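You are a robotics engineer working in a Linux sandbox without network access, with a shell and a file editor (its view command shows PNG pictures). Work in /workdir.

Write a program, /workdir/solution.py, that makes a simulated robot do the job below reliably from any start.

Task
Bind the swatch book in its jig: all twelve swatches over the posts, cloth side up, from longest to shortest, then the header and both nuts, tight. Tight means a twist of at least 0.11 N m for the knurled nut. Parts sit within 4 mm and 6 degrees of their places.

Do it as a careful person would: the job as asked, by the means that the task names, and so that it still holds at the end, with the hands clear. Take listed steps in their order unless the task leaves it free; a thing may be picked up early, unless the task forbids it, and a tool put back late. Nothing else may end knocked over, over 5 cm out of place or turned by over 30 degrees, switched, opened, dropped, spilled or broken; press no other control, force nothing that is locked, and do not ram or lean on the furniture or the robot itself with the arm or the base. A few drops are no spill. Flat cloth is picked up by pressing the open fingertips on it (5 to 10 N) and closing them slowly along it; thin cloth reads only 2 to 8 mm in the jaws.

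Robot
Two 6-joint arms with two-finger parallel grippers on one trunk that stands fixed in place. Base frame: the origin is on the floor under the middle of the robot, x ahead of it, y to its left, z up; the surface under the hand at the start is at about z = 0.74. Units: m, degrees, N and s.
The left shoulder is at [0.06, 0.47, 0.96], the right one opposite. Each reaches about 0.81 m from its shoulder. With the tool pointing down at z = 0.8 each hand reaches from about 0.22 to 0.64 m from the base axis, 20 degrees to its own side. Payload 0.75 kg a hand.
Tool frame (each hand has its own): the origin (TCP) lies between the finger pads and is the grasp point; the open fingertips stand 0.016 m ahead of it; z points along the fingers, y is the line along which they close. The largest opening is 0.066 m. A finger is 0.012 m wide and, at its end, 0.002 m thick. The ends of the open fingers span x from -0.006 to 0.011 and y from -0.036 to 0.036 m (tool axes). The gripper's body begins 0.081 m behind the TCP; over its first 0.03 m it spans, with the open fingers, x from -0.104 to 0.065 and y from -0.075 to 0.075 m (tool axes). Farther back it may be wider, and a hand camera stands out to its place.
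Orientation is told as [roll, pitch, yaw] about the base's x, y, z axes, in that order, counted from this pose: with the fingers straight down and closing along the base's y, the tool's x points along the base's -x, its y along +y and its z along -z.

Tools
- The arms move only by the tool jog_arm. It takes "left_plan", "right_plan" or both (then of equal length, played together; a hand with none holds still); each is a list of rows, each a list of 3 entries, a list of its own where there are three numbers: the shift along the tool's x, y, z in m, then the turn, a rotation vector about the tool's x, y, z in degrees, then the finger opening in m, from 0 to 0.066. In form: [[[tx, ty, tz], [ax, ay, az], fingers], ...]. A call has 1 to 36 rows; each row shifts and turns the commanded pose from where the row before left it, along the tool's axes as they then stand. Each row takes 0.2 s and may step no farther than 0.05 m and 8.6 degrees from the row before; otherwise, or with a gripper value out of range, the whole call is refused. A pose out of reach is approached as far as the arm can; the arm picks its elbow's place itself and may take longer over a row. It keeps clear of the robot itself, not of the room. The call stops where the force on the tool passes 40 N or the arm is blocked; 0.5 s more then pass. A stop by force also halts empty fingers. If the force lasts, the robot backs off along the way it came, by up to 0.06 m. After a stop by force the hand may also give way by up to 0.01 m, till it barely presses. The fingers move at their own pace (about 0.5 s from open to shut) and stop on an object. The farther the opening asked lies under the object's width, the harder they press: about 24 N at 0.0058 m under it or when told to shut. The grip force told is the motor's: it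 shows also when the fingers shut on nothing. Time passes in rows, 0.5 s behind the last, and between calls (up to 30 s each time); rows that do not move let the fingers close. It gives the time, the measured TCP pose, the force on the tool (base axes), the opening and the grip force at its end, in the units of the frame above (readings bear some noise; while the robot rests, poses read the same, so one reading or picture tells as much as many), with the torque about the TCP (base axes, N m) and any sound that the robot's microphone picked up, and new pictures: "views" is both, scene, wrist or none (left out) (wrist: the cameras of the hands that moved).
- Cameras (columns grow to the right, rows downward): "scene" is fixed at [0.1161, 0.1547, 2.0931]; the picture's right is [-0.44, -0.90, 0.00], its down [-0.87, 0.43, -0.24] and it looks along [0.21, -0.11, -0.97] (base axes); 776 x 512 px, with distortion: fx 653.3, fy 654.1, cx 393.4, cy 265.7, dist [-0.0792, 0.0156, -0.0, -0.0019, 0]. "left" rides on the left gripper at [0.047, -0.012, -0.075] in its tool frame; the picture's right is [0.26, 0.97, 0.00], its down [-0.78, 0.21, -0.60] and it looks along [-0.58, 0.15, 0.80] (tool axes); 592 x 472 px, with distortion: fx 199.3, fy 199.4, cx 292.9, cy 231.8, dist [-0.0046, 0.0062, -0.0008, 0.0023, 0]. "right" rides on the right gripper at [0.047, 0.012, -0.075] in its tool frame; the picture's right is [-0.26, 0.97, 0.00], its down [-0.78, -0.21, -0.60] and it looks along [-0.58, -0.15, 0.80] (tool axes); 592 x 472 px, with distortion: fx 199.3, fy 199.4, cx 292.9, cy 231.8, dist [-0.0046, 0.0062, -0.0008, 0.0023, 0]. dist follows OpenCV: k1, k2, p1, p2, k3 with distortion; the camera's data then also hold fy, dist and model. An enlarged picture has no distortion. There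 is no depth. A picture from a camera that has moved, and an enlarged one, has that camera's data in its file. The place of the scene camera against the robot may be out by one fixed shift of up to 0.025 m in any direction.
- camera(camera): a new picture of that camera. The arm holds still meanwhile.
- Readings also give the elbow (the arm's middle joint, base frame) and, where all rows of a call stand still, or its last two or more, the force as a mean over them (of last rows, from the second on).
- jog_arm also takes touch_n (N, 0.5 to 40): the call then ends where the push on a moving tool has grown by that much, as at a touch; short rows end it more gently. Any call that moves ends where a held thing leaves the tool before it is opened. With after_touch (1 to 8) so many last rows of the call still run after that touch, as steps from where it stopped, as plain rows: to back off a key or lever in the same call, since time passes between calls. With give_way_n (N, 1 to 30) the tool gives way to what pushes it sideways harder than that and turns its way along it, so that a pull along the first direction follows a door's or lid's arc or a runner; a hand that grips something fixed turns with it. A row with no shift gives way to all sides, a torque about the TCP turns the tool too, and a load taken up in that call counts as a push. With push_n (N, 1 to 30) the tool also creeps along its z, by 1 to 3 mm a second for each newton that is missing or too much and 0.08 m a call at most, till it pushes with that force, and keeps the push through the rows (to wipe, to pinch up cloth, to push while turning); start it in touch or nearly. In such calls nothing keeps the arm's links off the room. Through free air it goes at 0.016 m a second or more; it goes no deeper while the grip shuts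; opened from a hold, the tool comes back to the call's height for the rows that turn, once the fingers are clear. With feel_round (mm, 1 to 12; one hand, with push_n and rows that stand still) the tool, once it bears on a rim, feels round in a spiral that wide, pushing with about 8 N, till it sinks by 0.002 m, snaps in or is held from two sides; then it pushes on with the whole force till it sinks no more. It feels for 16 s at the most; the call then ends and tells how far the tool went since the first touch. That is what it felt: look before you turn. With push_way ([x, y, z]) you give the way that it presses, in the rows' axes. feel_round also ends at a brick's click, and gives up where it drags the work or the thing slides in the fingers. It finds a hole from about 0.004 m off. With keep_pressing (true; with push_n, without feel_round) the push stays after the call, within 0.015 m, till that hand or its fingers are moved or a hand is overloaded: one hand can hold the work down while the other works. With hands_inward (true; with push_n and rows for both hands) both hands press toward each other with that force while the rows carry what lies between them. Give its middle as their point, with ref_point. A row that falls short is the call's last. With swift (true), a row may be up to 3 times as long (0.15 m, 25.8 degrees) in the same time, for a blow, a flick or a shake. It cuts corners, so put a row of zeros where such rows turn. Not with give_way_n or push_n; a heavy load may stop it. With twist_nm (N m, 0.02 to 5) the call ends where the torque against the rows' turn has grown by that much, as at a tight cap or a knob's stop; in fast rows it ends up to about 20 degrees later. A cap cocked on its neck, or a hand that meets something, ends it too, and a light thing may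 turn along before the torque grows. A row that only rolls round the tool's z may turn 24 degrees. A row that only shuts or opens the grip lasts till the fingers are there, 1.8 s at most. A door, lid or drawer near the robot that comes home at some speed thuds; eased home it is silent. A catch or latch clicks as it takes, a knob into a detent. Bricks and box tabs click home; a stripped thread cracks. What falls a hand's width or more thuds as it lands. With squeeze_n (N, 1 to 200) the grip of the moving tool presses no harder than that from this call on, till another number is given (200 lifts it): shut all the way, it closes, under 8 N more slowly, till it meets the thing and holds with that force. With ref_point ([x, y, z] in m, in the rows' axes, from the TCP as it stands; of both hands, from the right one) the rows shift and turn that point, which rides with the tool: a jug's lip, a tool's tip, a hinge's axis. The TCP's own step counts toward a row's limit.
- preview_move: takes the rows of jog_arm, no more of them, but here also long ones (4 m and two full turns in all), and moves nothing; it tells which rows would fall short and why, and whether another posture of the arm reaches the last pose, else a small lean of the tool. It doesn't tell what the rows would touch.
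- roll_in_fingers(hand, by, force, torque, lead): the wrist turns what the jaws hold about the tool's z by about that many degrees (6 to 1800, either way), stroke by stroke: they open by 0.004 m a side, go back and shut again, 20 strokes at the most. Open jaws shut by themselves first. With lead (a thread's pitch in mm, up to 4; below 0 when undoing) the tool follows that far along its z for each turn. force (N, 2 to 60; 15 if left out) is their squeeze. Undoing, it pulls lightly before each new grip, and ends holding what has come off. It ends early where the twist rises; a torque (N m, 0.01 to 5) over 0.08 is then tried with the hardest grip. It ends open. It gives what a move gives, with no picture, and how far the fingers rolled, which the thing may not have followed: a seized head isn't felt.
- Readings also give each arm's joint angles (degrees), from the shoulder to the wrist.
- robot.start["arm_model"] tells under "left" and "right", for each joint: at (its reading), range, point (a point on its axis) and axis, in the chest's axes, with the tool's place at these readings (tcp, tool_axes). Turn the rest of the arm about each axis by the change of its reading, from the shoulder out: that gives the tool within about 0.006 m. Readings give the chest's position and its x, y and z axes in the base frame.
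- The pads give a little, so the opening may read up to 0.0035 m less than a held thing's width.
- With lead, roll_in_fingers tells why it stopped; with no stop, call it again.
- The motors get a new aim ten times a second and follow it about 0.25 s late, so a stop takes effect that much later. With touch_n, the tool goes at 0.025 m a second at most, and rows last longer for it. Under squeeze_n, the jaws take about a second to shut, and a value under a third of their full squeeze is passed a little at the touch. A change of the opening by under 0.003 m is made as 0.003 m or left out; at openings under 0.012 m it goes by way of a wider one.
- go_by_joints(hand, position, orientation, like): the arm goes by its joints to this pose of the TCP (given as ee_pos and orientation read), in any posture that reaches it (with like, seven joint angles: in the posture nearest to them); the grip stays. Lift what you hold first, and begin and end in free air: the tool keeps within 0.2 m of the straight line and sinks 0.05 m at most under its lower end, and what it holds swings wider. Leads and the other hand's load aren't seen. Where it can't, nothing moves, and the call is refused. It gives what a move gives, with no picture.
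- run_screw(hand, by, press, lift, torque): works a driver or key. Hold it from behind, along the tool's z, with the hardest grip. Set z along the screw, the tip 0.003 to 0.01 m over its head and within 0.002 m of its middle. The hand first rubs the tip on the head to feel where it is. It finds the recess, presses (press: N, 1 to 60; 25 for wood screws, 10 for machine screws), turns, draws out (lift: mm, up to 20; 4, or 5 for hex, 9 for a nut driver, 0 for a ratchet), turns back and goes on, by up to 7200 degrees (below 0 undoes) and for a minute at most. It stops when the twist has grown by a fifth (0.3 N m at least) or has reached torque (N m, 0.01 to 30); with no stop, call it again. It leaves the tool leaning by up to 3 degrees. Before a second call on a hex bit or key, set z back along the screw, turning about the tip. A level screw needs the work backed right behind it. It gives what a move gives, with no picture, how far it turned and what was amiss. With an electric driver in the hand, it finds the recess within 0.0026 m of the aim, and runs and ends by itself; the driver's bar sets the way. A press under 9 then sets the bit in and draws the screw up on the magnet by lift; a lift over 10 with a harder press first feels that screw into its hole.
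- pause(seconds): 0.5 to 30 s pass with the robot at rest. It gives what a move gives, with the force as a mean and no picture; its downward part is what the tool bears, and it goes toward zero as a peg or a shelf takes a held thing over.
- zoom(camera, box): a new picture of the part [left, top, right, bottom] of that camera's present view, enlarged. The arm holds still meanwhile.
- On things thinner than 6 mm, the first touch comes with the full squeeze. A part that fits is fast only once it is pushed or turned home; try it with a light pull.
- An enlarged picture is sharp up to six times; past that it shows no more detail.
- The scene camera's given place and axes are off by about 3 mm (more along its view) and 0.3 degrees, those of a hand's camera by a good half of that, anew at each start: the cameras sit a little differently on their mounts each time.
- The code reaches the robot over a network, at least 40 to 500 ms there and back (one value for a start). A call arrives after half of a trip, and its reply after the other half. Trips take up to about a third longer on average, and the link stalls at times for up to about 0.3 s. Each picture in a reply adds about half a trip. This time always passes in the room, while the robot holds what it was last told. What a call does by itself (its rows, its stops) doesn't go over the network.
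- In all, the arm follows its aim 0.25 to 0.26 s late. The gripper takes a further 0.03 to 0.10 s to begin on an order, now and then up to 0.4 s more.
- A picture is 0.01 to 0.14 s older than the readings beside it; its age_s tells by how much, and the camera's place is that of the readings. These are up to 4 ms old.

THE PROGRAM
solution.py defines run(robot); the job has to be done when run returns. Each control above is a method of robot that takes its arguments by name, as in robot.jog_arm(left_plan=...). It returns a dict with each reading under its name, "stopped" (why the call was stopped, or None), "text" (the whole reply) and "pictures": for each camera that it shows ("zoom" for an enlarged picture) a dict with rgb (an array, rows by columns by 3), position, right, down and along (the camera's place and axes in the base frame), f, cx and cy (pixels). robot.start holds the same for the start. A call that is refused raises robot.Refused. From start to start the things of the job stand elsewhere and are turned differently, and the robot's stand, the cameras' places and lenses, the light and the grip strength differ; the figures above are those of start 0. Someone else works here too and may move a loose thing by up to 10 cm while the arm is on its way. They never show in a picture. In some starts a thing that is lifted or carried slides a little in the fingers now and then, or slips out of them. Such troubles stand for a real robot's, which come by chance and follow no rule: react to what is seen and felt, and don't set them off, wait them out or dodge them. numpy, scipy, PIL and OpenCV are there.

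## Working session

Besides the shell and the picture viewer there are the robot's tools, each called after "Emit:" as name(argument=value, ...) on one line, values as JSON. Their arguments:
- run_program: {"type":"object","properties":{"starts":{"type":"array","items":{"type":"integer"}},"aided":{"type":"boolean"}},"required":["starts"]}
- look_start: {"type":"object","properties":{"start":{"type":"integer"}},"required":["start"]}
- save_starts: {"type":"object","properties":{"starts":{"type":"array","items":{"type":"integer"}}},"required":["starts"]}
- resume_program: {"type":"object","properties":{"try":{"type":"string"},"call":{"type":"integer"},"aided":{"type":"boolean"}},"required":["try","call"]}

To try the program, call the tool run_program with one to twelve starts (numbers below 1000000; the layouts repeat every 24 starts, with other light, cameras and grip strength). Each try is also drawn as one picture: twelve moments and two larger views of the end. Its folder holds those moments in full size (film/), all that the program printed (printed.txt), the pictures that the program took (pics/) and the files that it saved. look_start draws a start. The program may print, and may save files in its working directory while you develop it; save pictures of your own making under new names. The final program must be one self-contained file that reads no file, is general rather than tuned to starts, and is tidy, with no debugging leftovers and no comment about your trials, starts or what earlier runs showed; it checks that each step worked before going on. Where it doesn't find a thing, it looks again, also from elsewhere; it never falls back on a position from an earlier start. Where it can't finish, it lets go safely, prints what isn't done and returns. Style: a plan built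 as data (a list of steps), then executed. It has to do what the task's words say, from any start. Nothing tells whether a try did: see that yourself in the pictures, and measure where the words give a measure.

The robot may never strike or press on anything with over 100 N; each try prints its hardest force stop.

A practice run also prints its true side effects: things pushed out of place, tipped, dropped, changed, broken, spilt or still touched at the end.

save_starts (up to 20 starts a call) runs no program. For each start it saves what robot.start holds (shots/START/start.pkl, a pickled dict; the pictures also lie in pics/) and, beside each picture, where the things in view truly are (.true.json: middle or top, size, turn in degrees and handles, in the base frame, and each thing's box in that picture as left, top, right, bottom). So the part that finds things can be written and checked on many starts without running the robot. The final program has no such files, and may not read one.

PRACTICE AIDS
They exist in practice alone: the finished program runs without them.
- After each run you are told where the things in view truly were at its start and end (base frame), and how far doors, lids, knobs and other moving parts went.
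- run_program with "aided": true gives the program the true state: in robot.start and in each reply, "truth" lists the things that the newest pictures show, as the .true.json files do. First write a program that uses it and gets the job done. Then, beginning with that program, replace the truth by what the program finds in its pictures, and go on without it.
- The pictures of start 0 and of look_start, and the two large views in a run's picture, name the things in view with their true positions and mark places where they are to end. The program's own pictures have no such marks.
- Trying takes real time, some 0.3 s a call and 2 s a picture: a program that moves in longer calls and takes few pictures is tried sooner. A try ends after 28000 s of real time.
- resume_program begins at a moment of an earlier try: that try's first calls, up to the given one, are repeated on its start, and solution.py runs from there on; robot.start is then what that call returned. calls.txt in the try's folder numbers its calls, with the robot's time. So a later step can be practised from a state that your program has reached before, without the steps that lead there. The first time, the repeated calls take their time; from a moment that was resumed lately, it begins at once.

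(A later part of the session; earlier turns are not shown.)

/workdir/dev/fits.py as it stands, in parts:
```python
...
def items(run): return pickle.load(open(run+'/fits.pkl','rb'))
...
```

Emit:
run_program(starts=[359,346,347,348,349,350,352,354,355,356,357,358])

```text
start 359: the program ran to its end; ended at 1535 s after 1001 calls; force stops 0; side effects: none; picture: runs/054_start359/film.png
truly, at the start (base frame, m): black swatch middle [0.431, -0.021, 0.756], turned -88.0 degrees; brown swatch middle [0.412, 0.453, 0.756], turned -93.0 degrees; red swatch middle [0.434, -0.109, 0.756], turned -88.0 degrees; orange swatch middle [0.408, 0.366, 0.756], turned -93.0 degrees; yellow swatch middle [0.437, -0.197, 0.756], turned -88.0 degrees; green swatch middle [0.403, 0.278, 0.756], turned -93.0 degrees; teal swatch middle [0.609, -0.104, 0.756], turned -88.0 degrees; blue swatch middle [0.583, 0.357, 0.756], turned -93.0 degrees; purple swatch middle [0.606, -0.016, 0.756], turned -88.0 degrees; pink swatch middle [0.611, -0.191, 0.756], turned -88.0 degrees; beige swatch middle [0.587, 0.445, 0.756], turned -93.0 degrees; white swatch middle [0.578, 0.269, 0.756], turned -93.0 degrees; book header middle [0.358, 0.148, 0.745], turned 76.0 degrees; knurled nut middle [0.559, 0.519, 0.748], turned 137.0 degrees; knurled nut middle [0.632, 0.049, 0.748], turned -135.0 degrees; ribbed board middle [0.521, -0.106, 0.747], turned -88.0 degrees
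truly, at the end (base frame, m): black swatch middle [0.503, 0.12, 0.757], turned -90.0 degrees; brown swatch middle [0.508, 0.12, 0.762], turned -90.0 degrees; red swatch middle [0.513, 0.119, 0.767], turned -90.0 degrees; orange swatch middle [0.518, 0.121, 0.772], turned -90.0 degrees; yellow swatch middle [0.523, 0.119, 0.777], turned -91.0 degrees; green swatch middle [0.528, 0.12, 0.782], turned -91.0 degrees; teal swatch middle [0.534, 0.12, 0.787], turned -90.0 degrees; blue swatch middle [0.539, 0.12, 0.792], turned -90.0 degrees; purple swatch middle [0.544, 0.12, 0.797], turned -90.0 degrees; pink swatch middle [0.549, 0.12, 0.802], turned -90.0 degrees; beige swatch middle [0.553, 0.121, 0.807], turned -91.0 degrees; white swatch middle [0.559, 0.121, 0.812], turned -92.0 degrees; book header middle [0.568, 0.121, 0.819], turned -92.0 degrees; knurled nut middle [0.578, 0.14, 0.832], turned 113.0 degrees; knurled nut middle [0.577, 0.1, 0.832], turned 164.0 degrees
The book is bound.

start 346: the program ran to its end; ended at 1718 s after 1076 calls; force stops 0; side effects: none; picture: runs/054_start346/film.png
truly, at the start (base frame, m): black swatch middle [0.407, -0.072, 0.756], turned -80.0 degrees; brown swatch middle [0.402, 0.383, 0.756], turned -76.0 degrees; red swatch middle [0.422, -0.158, 0.756], turned -80.0 degrees; orange swatch middle [0.422, 0.297, 0.756], turned -76.0 degrees; yellow swatch middle [0.437, -0.245, 0.756], turned -80.0 degrees; green swatch middle [0.443, 0.212, 0.756], turned -76.0 degrees; teal swatch middle [0.595, -0.129, 0.756], turned -80.0 degrees; blue swatch middle [0.592, 0.338, 0.756], turned -76.0 degrees; purple swatch middle [0.58, -0.042, 0.756], turned -80.0 degrees; pink swatch middle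 [0.61, -0.215, 0.756], turned -80.0 degrees; beige swatch middle [0.572, 0.424, 0.756], turned -76.0 degrees; white swatch middle [0.613, 0.253, 0.756], turned -76.0 degrees; book header middle [0.36, 0.113, 0.745], turned -110.0 degrees; knurled nut middle [0.625, 0.085, 0.748], turned 139.0 degrees; knurled nut middle [0.724, -0.189, 0.748], turned -106.0 degrees; swatch book back middle [0.502, 0.07, 0.791], turned -90.0 degrees
truly, at the end (base frame, m): black swatch middle [0.505, 0.074, 0.757], turned -92.0 degrees; brown swatch middle [0.509, 0.074, 0.762], turned -92.0 degrees; red swatch middle [0.514, 0.071, 0.767], turned -90.0 degrees; orange swatch middle [0.519, 0.072, 0.772], turned -90.0 degrees; yellow swatch middle [0.524, 0.072, 0.777], turned -90.0 degrees; green swatch middle [0.53, 0.072, 0.782], turned -90.0 degrees; teal swatch middle [0.535, 0.071, 0.787], turned -90.0 degrees; blue swatch middle [0.54, 0.072, 0.792], turned -91.0 degrees; purple swatch middle [0.544, 0.072, 0.797], turned -91.0 degrees; pink swatch middle [0.55, 0.072, 0.802], turned -91.0 degrees; beige swatch middle [0.554, 0.072, 0.807], turned -92.0 degrees; white swatch middle [0.559, 0.072, 0.812], turned -92.0 degrees; book header middle [0.569, 0.072, 0.819], turned -92.0 degrees; knurled nut middle [0.578, 0.091, 0.832], turned 96.0 degrees; knurled nut middle [0.578, 0.051, 0.832], turned -65.0 degrees
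Trouble with the step 'screw the right nut down': the right nut is not where it was
The book is bound.

start 347: the program ran to its end; ended at 1758 s after 1036 calls; force stops 0; side effects: none; picture: runs/054_start347/film.png
truly, at the start (base frame, m): black swatch middle [0.383, -0.01, 0.756], turned -106.0 degrees; brown swatch middle [0.352, 0.437, 0.756], turned -82.0 degrees; red swatch middle [0.36, -0.095, 0.756], turned -106.0 degrees; orange swatch middle [0.365, 0.35, 0.756], turned -82.0 degrees; yellow swatch middle [0.336, -0.18, 0.756], turned -106.0 degrees; green swatch middle [0.377, 0.263, 0.756], turned -82.0 degrees; teal swatch middle [0.528, -0.142, 0.756], turned -106.0 degrees; blue swatch middle [0.538, 0.375, 0.756], turned -82.0 degrees; purple swatch middle [0.552, -0.057, 0.756], turned -106.0 degrees; pink swatch middle [0.505, -0.227, 0.756], turned -106.0 degrees; beige swatch middle [0.526, 0.462, 0.756], turned -82.0 degrees; white swatch middle [0.55, 0.288, 0.756], turned -82.0 degrees; book header middle [0.291, 0.154, 0.745], turned -87.0 degrees; knurled nut middle [0.654, 0.24, 0.748], turned 106.0 degrees; knurled nut middle [0.642, -0.075, 0.748], turned 82.0 degrees; ribbed board middle [0.444, -0.119, 0.747], turned -106.0 degrees
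truly, at the end (base frame, m): black swatch middle [0.455, 0.121, 0.757], turned -91.0 degrees; brown swatch middle [0.459, 0.121, 0.762], turned -91.0 degrees; red swatch middle [0.464, 0.121, 0.767], turned -91.0 degrees; orange swatch middle [0.469, 0.121, 0.772], turned -91.0 degrees; yellow swatch middle [0.475, 0.12, 0.777], turned -91.0 degrees; green swatch middle [0.48, 0.12, 0.782], turned -91.0 degrees; teal swatch middle [0.485, 0.12, 0.787], turned -91.0 degrees; blue swatch middle [0.49, 0.121, 0.792], turned -91.0 degrees; purple swatch middle [0.494, 0.121, 0.797], turned -91.0 degrees; pink swatch middle [0.499, 0.121, 0.802], turned -91.0 degrees; beige swatch middle [0.504, 0.12, 0.807], turned -91.0 degrees; white swatch middle [0.51, 0.121, 0.812], turned -93.0 degrees; book header middle [0.519, 0.121, 0.819], turned -91.0 degrees; knurled nut middle [0.529, 0.139, 0.832], turned 105.0 degrees; knurled nut middle [0.528, 0.099, 0.832], turned -157.0 degrees
The book is bound.

start 348: the program ran to its end; ended at 1667 s after 943 calls; force stops 0; side effects: none; picture: runs/054_start348/film.png
truly, at the start (base frame, m): black swatch middle [0.362, -0.074, 0.756], turned -100.0 degrees; brown swatch middle [0.362, 0.393, 0.756], turned -89.0 degrees; red swatch middle [0.346, -0.161, 0.756], turned -100.0 degrees; orange swatch middle [0.363, 0.305, 0.756], turned -89.0 degrees; yellow swatch middle [0.331, -0.248, 0.756], turned -100.0 degrees; green swatch middle [0.364, 0.217, 0.756], turned -89.0 degrees; teal swatch middle [0.519, -0.192, 0.756], turned -100.0 degrees; blue swatch middle [0.538, 0.306, 0.756], turned -89.0 degrees; purple swatch middle [0.534, -0.106, 0.756], turned -100.0 degrees; pink swatch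 middle [0.503, -0.279, 0.756], turned -100.0 degrees; beige swatch middle [0.537, 0.394, 0.756], turned -89.0 degrees; white swatch middle [0.539, 0.218, 0.756], turned -89.0 degrees; book header middle [0.287, 0.128, 0.745], turned 84.0 degrees; knurled nut middle [0.612, 0.0, 0.748], turned -176.0 degrees; knurled nut middle [0.687, -0.106, 0.748], turned -111.0 degrees; swatch book back middle [0.452, 0.07, 0.791], turned -90.0 degrees
truly, at the end (base frame, m): black swatch middle [0.454, 0.071, 0.757], turned -91.0 degrees; brown swatch middle [0.459, 0.071, 0.762], turned -91.0 degrees; red swatch middle [0.464, 0.07, 0.767], turned -91.0 degrees; orange swatch middle [0.469, 0.071, 0.772], turned -92.0 degrees; yellow swatch middle [0.474, 0.07, 0.777], turned -91.0 degrees; green swatch middle [0.479, 0.07, 0.782], turned -91.0 degrees; teal swatch middle [0.484, 0.071, 0.787], turned -92.0 degrees; blue swatch middle [0.489, 0.071, 0.792], turned -92.0 degrees; purple swatch middle [0.494, 0.071, 0.797], turned -92.0 degrees; pink swatch middle [0.499, 0.07, 0.802], turned -92.0 degrees; beige swatch middle [0.504, 0.071, 0.807], turned -93.0 degrees; white swatch middle [0.509, 0.071, 0.812], turned -92.0 degrees; book header middle [0.519, 0.07, 0.819], turned -91.0 degrees; knurled nut middle [0.528, 0.089, 0.832], turned -128.0 degrees; knurled nut middle [0.528, 0.049, 0.832], turned -17.0 degrees
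The book is bound.

start 349: the program ran to its end; ended at 1458 s after 842 calls; force stops 0; side effects: none; picture: runs/054_start349/film.png
truly, at the start (base frame, m): black swatch middle [0.355, -0.102, 0.756], turned -86.0 degrees; brown swatch middle [0.416, 0.353, 0.756], turned -95.0 degrees; red swatch middle [0.36, -0.19, 0.756], turned -86.0 degrees; orange swatch middle [0.409, 0.265, 0.756], turned -95.0 degrees; yellow swatch middle [0.366, -0.278, 0.756], turned -86.0 degrees; green swatch middle [0.402, 0.178, 0.756], turned -95.0 degrees; teal swatch middle [0.535, -0.179, 0.756], turned -86.0 degrees; blue swatch middle [0.584, 0.251, 0.756], turned -95.0 degrees; purple swatch middle [0.529, -0.091, 0.756], turned -86.0 degrees; pink swatch middle [0.541, -0.267, 0.756], turned -86.0 degrees; beige swatch middle [0.591, 0.339, 0.756], turned -95.0 degrees; white swatch middle [0.577, 0.164, 0.756], turned -95.0 degrees; book header middle [0.279, 0.114, 0.745], turned 113.0 degrees; knurled nut middle [0.677, -0.223, 0.748], turned -42.0 degrees; knurled nut middle [0.639, -0.169, 0.748], turned 136.0 degrees; ribbed board middle [0.448, -0.185, 0.747], turned -86.0 degrees
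truly, at the end (base frame, m): black swatch middle [0.455, 0.021, 0.757], turned -91.0 degrees; brown swatch middle [0.459, 0.02, 0.762], turned -90.0 degrees; red swatch middle [0.465, 0.02, 0.767], turned -90.0 degrees; orange swatch middle [0.469, 0.021, 0.772], turned -91.0 degrees; yellow swatch middle [0.475, 0.021, 0.777], turned -91.0 degrees; green swatch middle [0.48, 0.021, 0.782], turned -91.0 degrees; teal swatch middle [0.484, 0.019, 0.787], turned -90.0 degrees; blue swatch middle [0.489, 0.021, 0.792], turned -91.0 degrees; purple swatch middle [0.494, 0.019, 0.797], turned -90.0 degrees; pink swatch middle [0.499, 0.019, 0.802], turned -90.0 degrees; beige swatch middle [0.504, 0.02, 0.807], turned -90.0 degrees; white swatch middle [0.51, 0.02, 0.812], turned -90.0 degrees; book header middle [0.519, 0.02, 0.819], turned -91.0 degrees; knurled nut middle [0.528, -0.001, 0.832], turned -7.0 degrees; knurled nut middle [0.529, 0.039, 0.832], turned 155.0 degrees
The book is bound.

start 350: the program ran to its end; ended at 1386 s after 957 calls; force stops 0; side effects: none; picture: runs/054_start350/film.png
truly, at the start (base frame, m): black swatch middle [0.376, -0.158, 0.756], turned -88.0 degrees; brown swatch middle [0.422, 0.271, 0.756], turned -99.0 degrees; red swatch middle [0.379, -0.246, 0.756], turned -88.0 degrees; orange swatch middle [0.409, 0.184, 0.756], turned -99.0 degrees; yellow swatch middle [0.383, -0.334, 0.756], turned -88.0 degrees; green swatch middle [0.396, 0.097, 0.756], turned -99.0 degrees; teal swatch middle [0.554, -0.239, 0.756], turned -88.0 degrees; blue swatch middle [0.582, 0.158, 0.756], turned -99.0 degrees; purple swatch middle [0.551, -0.151, 0.756], turned -88.0 degrees; pink swatch middle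 [0.558, -0.327, 0.756], turned -88.0 degrees; beige swatch middle [0.595, 0.245, 0.756], turned -99.0 degrees; white swatch middle [0.569, 0.071, 0.756], turned -99.0 degrees; book header middle [0.277, 0.047, 0.745], turned -137.0 degrees; knurled nut middle [0.663, -0.07, 0.748], turned 39.0 degrees; knurled nut middle [0.647, -0.265, 0.748], turned 122.0 degrees; ribbed board middle [0.467, -0.242, 0.747], turned -88.0 degrees
truly, at the end (base frame, m): black swatch middle [0.453, -0.031, 0.757], turned -90.0 degrees; brown swatch middle [0.458, -0.031, 0.762], turned -90.0 degrees; red swatch middle [0.463, -0.028, 0.767], turned -91.0 degrees; orange swatch middle [0.468, -0.029, 0.772], turned -91.0 degrees; yellow swatch middle [0.473, -0.029, 0.777], turned -91.0 degrees; green swatch middle [0.478, -0.029, 0.782], turned -91.0 degrees; teal swatch middle [0.483, -0.029, 0.787], turned -91.0 degrees; blue swatch middle [0.489, -0.03, 0.792], turned -91.0 degrees; purple swatch middle [0.493, -0.03, 0.797], turned -91.0 degrees; pink swatch middle [0.498, -0.031, 0.802], turned -91.0 degrees; beige swatch middle [0.503, -0.03, 0.807], turned -91.0 degrees; white swatch middle [0.508, -0.03, 0.812], turned -91.0 degrees; book header middle [0.518, -0.031, 0.819], turned -91.0 degrees; knurled nut middle [0.528, -0.011, 0.832], turned 88.0 degrees; knurled nut middle [0.527, -0.051, 0.832], turned 159.0 degrees
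The book is bound.

start 352: the program ran to its end; ended at 1438 s after 970 calls; force stops 0; side effects: none; picture: runs/054_start352/film.png
truly, at the start (base frame, m): black swatch middle [0.35, -0.125, 0.756], turned -88.0 degrees; brown swatch middle [0.397, 0.346, 0.756], turned -110.0 degrees; red swatch middle [0.352, -0.213, 0.756], turned -88.0 degrees; orange swatch middle [0.366, 0.263, 0.756], turned -110.0 degrees; yellow swatch middle [0.355, -0.301, 0.756], turned -88.0 degrees; green swatch middle [0.336, 0.181, 0.756], turned -110.0 degrees; teal swatch middle [0.527, -0.208, 0.756], turned -88.0 degrees; blue swatch middle [0.53, 0.203, 0.756], turned -110.0 degrees; purple swatch middle [0.525, -0.12, 0.756], turned -88.0 degrees; pink swatch middle [0.53, -0.296, 0.756], turned -88.0 degrees; beige swatch middle [0.561, 0.286, 0.756], turned -110.0 degrees; white swatch middle [0.5, 0.12, 0.756], turned -110.0 degrees; book header middle [0.298, 0.006, 0.745], turned -165.0 degrees; knurled nut middle [0.638, -0.202, 0.748], turned -126.0 degrees; knurled nut middle [0.628, 0.198, 0.748], turned -98.0 degrees; ribbed board middle [0.44, -0.211, 0.747], turned -88.0 degrees
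truly, at the end (base frame, m): black swatch middle [0.455, 0.021, 0.757], turned -91.0 degrees; brown swatch middle [0.459, 0.021, 0.762], turned -91.0 degrees; red swatch middle [0.464, 0.02, 0.767], turned -91.0 degrees; orange swatch middle [0.469, 0.02, 0.772], turned -91.0 degrees; yellow swatch middle [0.474, 0.021, 0.777], turned -91.0 degrees; green swatch middle [0.479, 0.02, 0.782], turned -91.0 degrees; teal swatch middle [0.485, 0.021, 0.787], turned -91.0 degrees; blue swatch middle [0.489, 0.02, 0.792], turned -91.0 degrees; purple swatch middle [0.494, 0.02, 0.797], turned -92.0 degrees; pink swatch middle [0.499, 0.021, 0.802], turned -92.0 degrees; beige swatch middle [0.505, 0.021, 0.807], turned -91.0 degrees; white swatch middle [0.509, 0.021, 0.812], turned -92.0 degrees; book header middle [0.519, 0.021, 0.819], turned -92.0 degrees; knurled nut middle [0.528, -0.001, 0.832], turned -82.0 degrees; knurled nut middle [0.528, 0.039, 0.832], turned -102.0 degrees
Trouble with the step 'put swatch 3 over the posts': swatch 3 sits too far askew in the fingers
The book is bound.

start 354: the program ran to its end; ended at 1518 s after 854 calls; force stops 0; side effects: none; picture: runs/054_start354/film.png
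truly, at the start (base frame, m): black swatch middle [0.344, -0.184, 0.756], turned -82.0 degrees; brown swatch middle [0.371, 0.308, 0.756], turned -100.0 degrees; red swatch middle [0.356, -0.271, 0.756], turned -82.0 degrees; orange swatch middle [0.356, 0.222, 0.756], turned -100.0 degrees; yellow swatch middle [0.367, -0.359, 0.756], turned -82.0 degrees; green swatch middle [0.34, 0.135, 0.756], turned -100.0 degrees; teal swatch middle [0.529, -0.248, 0.756], turned -82.0 degrees; blue swatch middle [0.528, 0.19, 0.756], turned -100.0 degrees; purple swatch middle [0.518, -0.161, 0.756], turned -82.0 degrees; pink swatch middle [0.541, -0.336, 0.756], turned -82.0 degrees; beige swatch middle [0.544, 0.277, 0.756], turned -100.0 degrees; white swatch middle [0.512, 0.104, 0.756], turned -100.0 degrees; book header middle [0.241, -0.021, 0.745], turned 85.0 degrees; knurled nut middle [0.566, 0.028, 0.748], turned -99.0 degrees; knurled nut middle [0.532, -0.022, 0.748], turned 32.0 degrees; swatch book back middle [0.402, -0.03, 0.791], turned -90.0 degrees
truly, at the end (base frame, m): black swatch middle [0.404, -0.031, 0.757], turned -90.0 degrees; brown swatch middle [0.409, -0.028, 0.762], turned -92.0 degrees; red swatch middle [0.414, -0.03, 0.767], turned -90.0 degrees; orange swatch middle [0.419, -0.03, 0.772], turned -90.0 degrees; yellow swatch middle [0.424, -0.031, 0.777], turned -90.0 degrees; green swatch middle [0.429, -0.03, 0.782], turned -91.0 degrees; teal swatch middle [0.434, -0.03, 0.787], turned -91.0 degrees; blue swatch middle [0.438, -0.03, 0.792], turned -91.0 degrees; purple swatch middle [0.444, -0.03, 0.797], turned -91.0 degrees; pink swatch middle [0.448, -0.03, 0.802], turned -91.0 degrees; beige swatch middle [0.453, -0.029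, 0.807], turned -91.0 degrees; white swatch middle [0.458, -0.029, 0.812], turned -92.0 degrees; book header middle [0.468, -0.03, 0.819], turned -92.0 degrees; knurled nut middle [0.478, -0.011, 0.832], turned -86.0 degrees; knurled nut middle [0.477, -0.051, 0.832], turned 10.0 degrees
The book is bound.

start 355: the program ran to its end; ended at 1401 s after 947 calls; force stops 0; side effects: none; picture: runs/054_start355/film.png
truly, at the start (base frame, m): black swatch middle [0.341, -0.068, 0.756], turned -89.0 degrees; brown swatch middle [0.358, 0.37, 0.756], turned -98.0 degrees; red swatch middle [0.342, -0.156, 0.756], turned -89.0 degrees; orange swatch middle [0.345, 0.283, 0.756], turned -98.0 degrees; yellow swatch middle [0.343, -0.244, 0.756], turned -89.0 degrees; green swatch middle [0.333, 0.196, 0.756], turned -98.0 degrees; teal swatch middle [0.517, -0.154, 0.756], turned -89.0 degrees; blue swatch middle [0.519, 0.258, 0.756], turned -98.0 degrees; purple swatch middle [0.516, -0.066, 0.756], turned -89.0 degrees; pink swatch middle [0.518, -0.242, 0.756], turned -89.0 degrees; beige swatch middle [0.531, 0.345, 0.756], turned -98.0 degrees; white swatch middle [0.506, 0.171, 0.756], turned -98.0 degrees; book header middle [0.248, 0.03, 0.745], turned -178.0 degrees; knurled nut middle [0.598, -0.046, 0.748], turned 125.0 degrees; knurled nut middle [0.549, 0.058, 0.748], turned 16.0 degrees; swatch book back middle [0.402, 0.07, 0.791], turned -90.0 degrees
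truly, at the end (base frame, m): black swatch middle [0.405, 0.071, 0.757], turned -91.0 degrees; brown swatch middle [0.409, 0.072, 0.762], turned -92.0 degrees; red swatch middle [0.414, 0.071, 0.767], turned -91.0 degrees; orange swatch middle [0.42, 0.071, 0.772], turned -91.0 degrees; yellow swatch middle [0.425, 0.071, 0.777], turned -91.0 degrees; green swatch middle [0.43, 0.071, 0.782], turned -91.0 degrees; teal swatch middle [0.435, 0.07, 0.787], turned -91.0 degrees; blue swatch middle [0.439, 0.071, 0.792], turned -92.0 degrees; purple swatch middle [0.445, 0.071, 0.797], turned -92.0 degrees; pink swatch middle [0.449, 0.071, 0.802], turned -91.0 degrees; beige swatch middle [0.454, 0.071, 0.807], turned -91.0 degrees; white swatch middle [0.459, 0.071, 0.812], turned -92.0 degrees; book header middle [0.469, 0.07, 0.819], turned -92.0 degrees; knurled nut middle [0.478, 0.05, 0.832], turned 157.0 degrees; knurled nut middle [0.479, 0.09, 0.832], turned 64.0 degrees; swatch book back middle [0.402, 0.07, 0.791], turned -90.0 degrees
The book is bound.

start 356: the program ran to its end; ended at 1423 s after 932 calls; force stops 0; side effects: none; picture: runs/054_start356/film.png
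truly, at the start (base frame, m): black swatch middle [0.35, -0.107, 0.756], turned -84.0 degrees; brown swatch middle [0.399, 0.377, 0.756], turned -103.0 degrees; red swatch middle [0.359, -0.194, 0.756], turned -84.0 degrees; orange swatch middle [0.379, 0.291, 0.756], turned -103.0 degrees; yellow swatch middle [0.367, -0.282, 0.756], turned -84.0 degrees; green swatch middle [0.358, 0.205, 0.756], turned -103.0 degrees; teal swatch middle [0.533, -0.177, 0.756], turned -84.0 degrees; blue swatch middle [0.549, 0.251, 0.756], turned -103.0 degrees; purple swatch middle [0.524, -0.09, 0.756], turned -84.0 degrees; pink swatch middle [0.541, -0.265, 0.756], turned -84.0 degrees; beige swatch middle [0.569, 0.337, 0.756], turned -103.0 degrees; white swatch middle [0.529, 0.165, 0.756], turned -103.0 degrees; book header middle [0.301, 0.004, 0.745], turned -25.0 degrees; knurled nut middle [0.603, -0.096, 0.748], turned -131.0 degrees; knurled nut middle [0.623, -0.239, 0.748], turned -158.0 degrees; ribbed board middle [0.446, -0.186, 0.747], turned -84.0 degrees
truly, at the end (base frame, m): black swatch middle [0.454, 0.019, 0.757], turned -90.0 degrees; brown swatch middle [0.458, 0.019, 0.762], turned -90.0 degrees; red swatch middle [0.464, 0.022, 0.767], turned -91.0 degrees; orange swatch middle [0.469, 0.021, 0.772], turned -91.0 degrees; yellow swatch middle [0.473, 0.021, 0.777], turned -91.0 degrees; green swatch middle [0.479, 0.019, 0.782], turned -90.0 degrees; teal swatch middle [0.483, 0.02, 0.787], turned -91.0 degrees; blue swatch middle [0.488, 0.02, 0.792], turned -90.0 degrees; purple swatch middle [0.493, 0.02, 0.797], turned -90.0 degrees; pink swatch middle [0.499, 0.02, 0.802], turned -90.0 degrees; beige swatch middle [0.504, 0.02, 0.807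], turned -90.0 degrees; white swatch middle [0.509, 0.02, 0.812], turned -90.0 degrees; book header middle [0.518, 0.02, 0.819], turned -91.0 degrees; knurled nut middle [0.528, 0.04, 0.832], turned -111.0 degrees; knurled nut middle [0.527, 0.0, 0.832], turned -104.0 degrees
The book is bound.

start 357: the program ran to its end; ended at 1796 s after 1013 calls; force stops 0; side effects: none; picture: runs/054_start357/film.png
truly, at the start (base frame, m): black swatch middle [0.367, -0.049, 0.756], turned -95.0 degrees; brown swatch middle [0.374, 0.401, 0.756], turned -88.0 degrees; red swatch middle [0.36, -0.136, 0.756], turned -95.0 degrees; orange swatch middle [0.377, 0.313, 0.756], turned -88.0 degrees; yellow swatch middle [0.352, -0.224, 0.756], turned -95.0 degrees; green swatch middle [0.379, 0.225, 0.756], turned -88.0 degrees; teal swatch middle [0.534, -0.151, 0.756], turned -95.0 degrees; blue swatch middle [0.552, 0.318, 0.756], turned -88.0 degrees; purple swatch middle [0.541, -0.063, 0.756], turned -95.0 degrees; pink swatch middle [0.527, -0.239, 0.756], turned -95.0 degrees; beige swatch middle [0.549, 0.406, 0.756], turned -88.0 degrees; white swatch middle [0.554, 0.23, 0.756], turned -88.0 degrees; book header middle [0.294, 0.031, 0.745], turned 174.0 degrees; knurled nut middle [0.577, 0.1, 0.748], turned 164.0 degrees; knurled nut middle [0.664, -0.144, 0.748], turned -20.0 degrees; ribbed board middle [0.447, -0.144, 0.747], turned -95.0 degrees
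truly, at the end (base frame, m): black swatch middle [0.454, 0.07, 0.757], turned -90.0 degrees; brown swatch middle [0.459, 0.07, 0.762], turned -90.0 degrees; red swatch middle [0.463, 0.07, 0.767], turned -90.0 degrees; orange swatch middle [0.468, 0.07, 0.772], turned -90.0 degrees; yellow swatch middle [0.474, 0.069, 0.777], turned -90.0 degrees; green swatch middle [0.478, 0.07, 0.782], turned -90.0 degrees; teal swatch middle [0.484, 0.069, 0.787], turned -90.0 degrees; blue swatch middle [0.489, 0.069, 0.792], turned -90.0 degrees; purple swatch middle [0.493, 0.07, 0.797], turned -91.0 degrees; pink swatch middle [0.499, 0.069, 0.802], turned -91.0 degrees; beige swatch middle [0.504, 0.07, 0.807], turned -91.0 degrees; white swatch middle [0.508, 0.07, 0.812], turned -91.0 degrees; book header middle [0.518, 0.07, 0.819], turned -91.0 degrees; knurled nut middle [0.528, 0.089, 0.832], turned 134.0 degrees; knurled nut middle [0.527, 0.049, 0.832], turned 2.0 degrees
The book is bound.

start 358: the program ran to its end; ended at 1671 s after 1058 calls; force stops 0; side effects: none; picture: runs/054_start358/film.png
truly, at the start (base frame, m): black swatch middle [0.397, -0.08, 0.756], turned -87.0 degrees; brown swatch middle [0.462, 0.4, 0.756], turned -96.0 degrees; red swatch middle [0.402, -0.168, 0.756], turned -87.0 degrees; orange swatch middle [0.454, 0.313, 0.756], turned -96.0 degrees; yellow swatch middle [0.407, -0.256, 0.756], turned -87.0 degrees; green swatch middle [0.445, 0.225, 0.756], turned -96.0 degrees; teal swatch middle [0.577, -0.159, 0.756], turned -87.0 degrees; blue swatch middle [0.628, 0.295, 0.756], turned -96.0 degrees; purple swatch middle [0.572, -0.071, 0.756], turned -87.0 degrees; pink swatch middle [0.581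, -0.247, 0.756], turned -87.0 degrees; beige swatch middle [0.637, 0.383, 0.756], turned -96.0 degrees; white swatch middle [0.619, 0.208, 0.756], turned -96.0 degrees; book header middle [0.355, 0.125, 0.745], turned 124.0 degrees; knurled nut middle [0.715, -0.214, 0.748], turned 81.0 degrees; knurled nut middle [0.653, 0.107, 0.748], turned 50.0 degrees; ribbed board middle [0.489, -0.163, 0.747], turned -87.0 degrees
truly, at the end (base frame, m): black swatch middle [0.503, 0.072, 0.757], turned -92.0 degrees; brown swatch middle [0.508, 0.072, 0.762], turned -92.0 degrees; red swatch middle [0.513, 0.071, 0.767], turned -91.0 degrees; orange swatch middle [0.518, 0.071, 0.772], turned -92.0 degrees; yellow swatch middle [0.523, 0.071, 0.777], turned -92.0 degrees; green swatch middle [0.528, 0.07, 0.782], turned -91.0 degrees; teal swatch middle [0.533, 0.07, 0.787], turned -91.0 degrees; blue swatch middle [0.539, 0.07, 0.792], turned -91.0 degrees; purple swatch middle [0.543, 0.07, 0.797], turned -91.0 degrees; pink swatch middle [0.548, 0.071, 0.802], turned -91.0 degrees; beige swatch middle [0.553, 0.07, 0.807], turned -91.0 degrees; white swatch middle [0.558, 0.07, 0.812], turned -91.0 degrees; book header middle [0.568, 0.071, 0.819], turned -91.0 degrees; knurled nut middle [0.577, 0.05, 0.832], turned 163.0 degrees; knurled nut middle [0.577, 0.09, 0.832], turned 112.0 degrees
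The book is bound.
```

```bash
cd /workdir && cmp solution.py runs/054_start358/solution.py && echo same; grep -nE "note\(|debug|truth|open\(|pickle|start [0-9]" solution.py; grep -n "^import\|^from\|print(" solution.py
python3 - <<'E'
import numpy as np
# jig middle, and the reported end middles of the two longest swatches (they lie farthest from the posts)
R={359:((.502,.12),(.503,.12),(.508,.12)),346:((.502,.07),(.505,.074),(.509,.074)),347:((.452,.12),(.455,.121),(.459,.121)),
348:((.452,.07),(.454,.071),(.459,.071)),349:((.452,.02),(.455,.021),(.459,.02)),350:((.452,-.03),(.453,-.031),(.458,-.031)),
352:((.452,.02),(.455,.021),(.459,.021)),354:((.402,-.03),(.404,-.031),(.409,-.028)),355:((.402,.07),(.405,.071),(.409,.072)),
356:((.452,.02),(.454,.019),(.458,.019)),357:((.452,.07),(.454,.07),(.459,.07)),358:((.502,.07),(.503,.072),(.508,.072))}
for s,(j,a,b) in R.items(): print(s,*['%.1f mm'%(1000*np.linalg.norm(np.subtract(p,j)-(dx,0))) for p,dx in ((a,.002),(b,.007))])
E
```

```text
same
7:from contextlib import suppress
8:from dataclasses import dataclass, replace
10:import cv2
11:import numpy as np
12:from scipy import ndimage
13:from scipy.optimize import least_squares, linear_sum_assignment, linprog
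14:from scipy.spatial import ConvexHull
15:from scipy.spatial.transform import Rotation
677:    def footprint(self):
1196:                part.T = seen_at_height(seen, eye, np.percentile(self.heights(part)[cells(apply(seen, part.footprint()))], 70) + part.thick)
1289:        ground = np.percentile(self.fixed[cells(apply(part.T, part.footprint()))], 40)
1675:    outline = part.footprint()
2436:            print("Trouble with the step '%s': %s" % (step.what, trouble))
2449:    print("Not done: " + "; ".join(step.what for step in undone) if undone else "The book is bound.")
359 1.0 mm 1.0 mm
346 4.1 mm 4.0 mm
347 1.4 mm 1.0 mm
348 1.0 mm 1.0 mm
349 1.4 mm 0.0 mm
350 1.4 mm 1.4 mm
352 1.4 mm 1.0 mm
354 1.0 mm 2.0 mm
355 1.4 mm 2.0 mm
356 1.0 mm 1.4 mm
357 0.0 mm 0.0 mm
358 2.2 mm 2.2 mm
```

View /workdir/runs/054_start346/film.png

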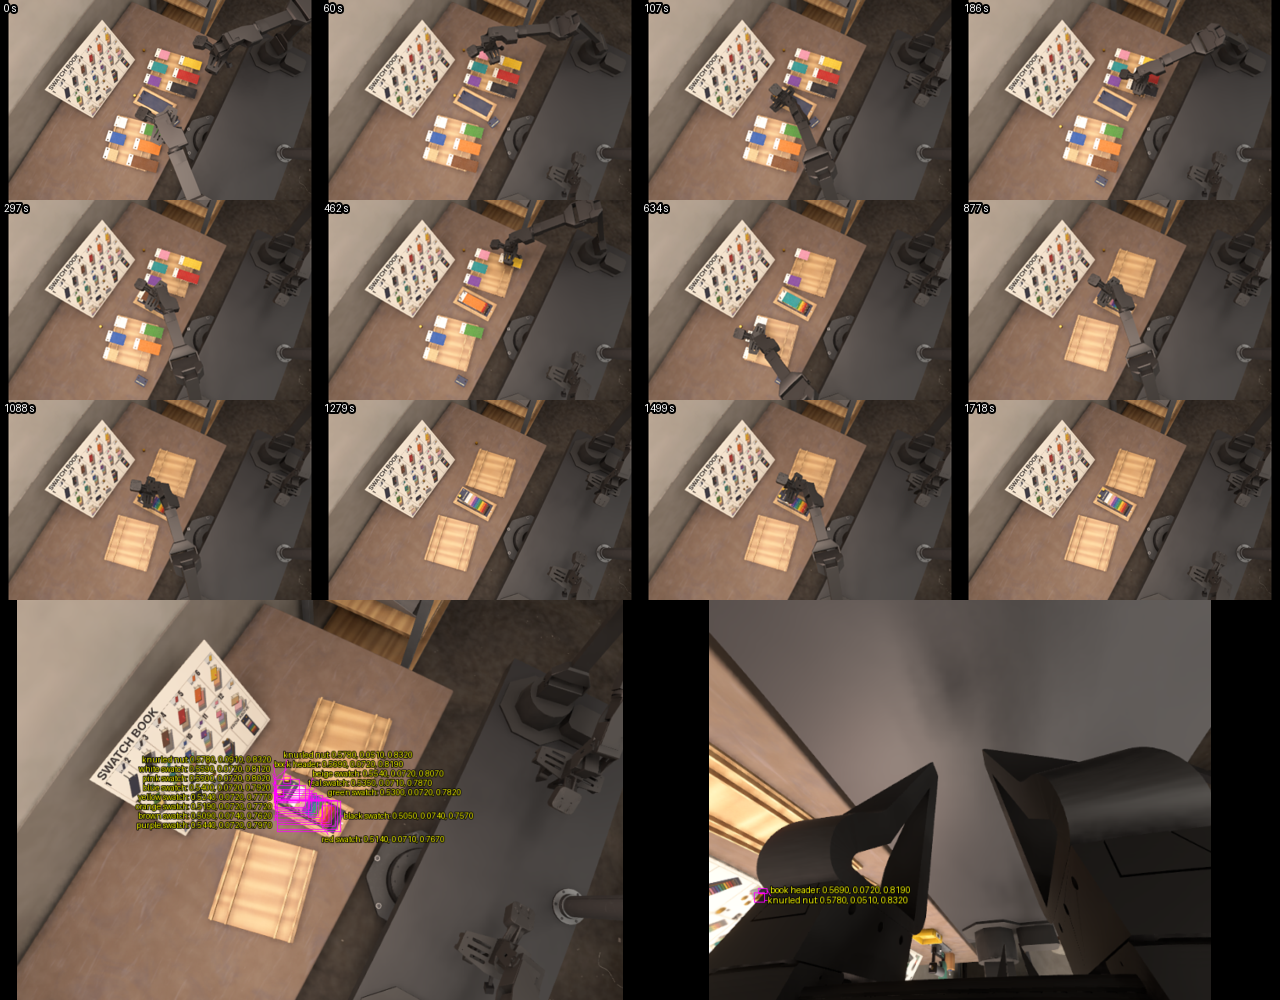

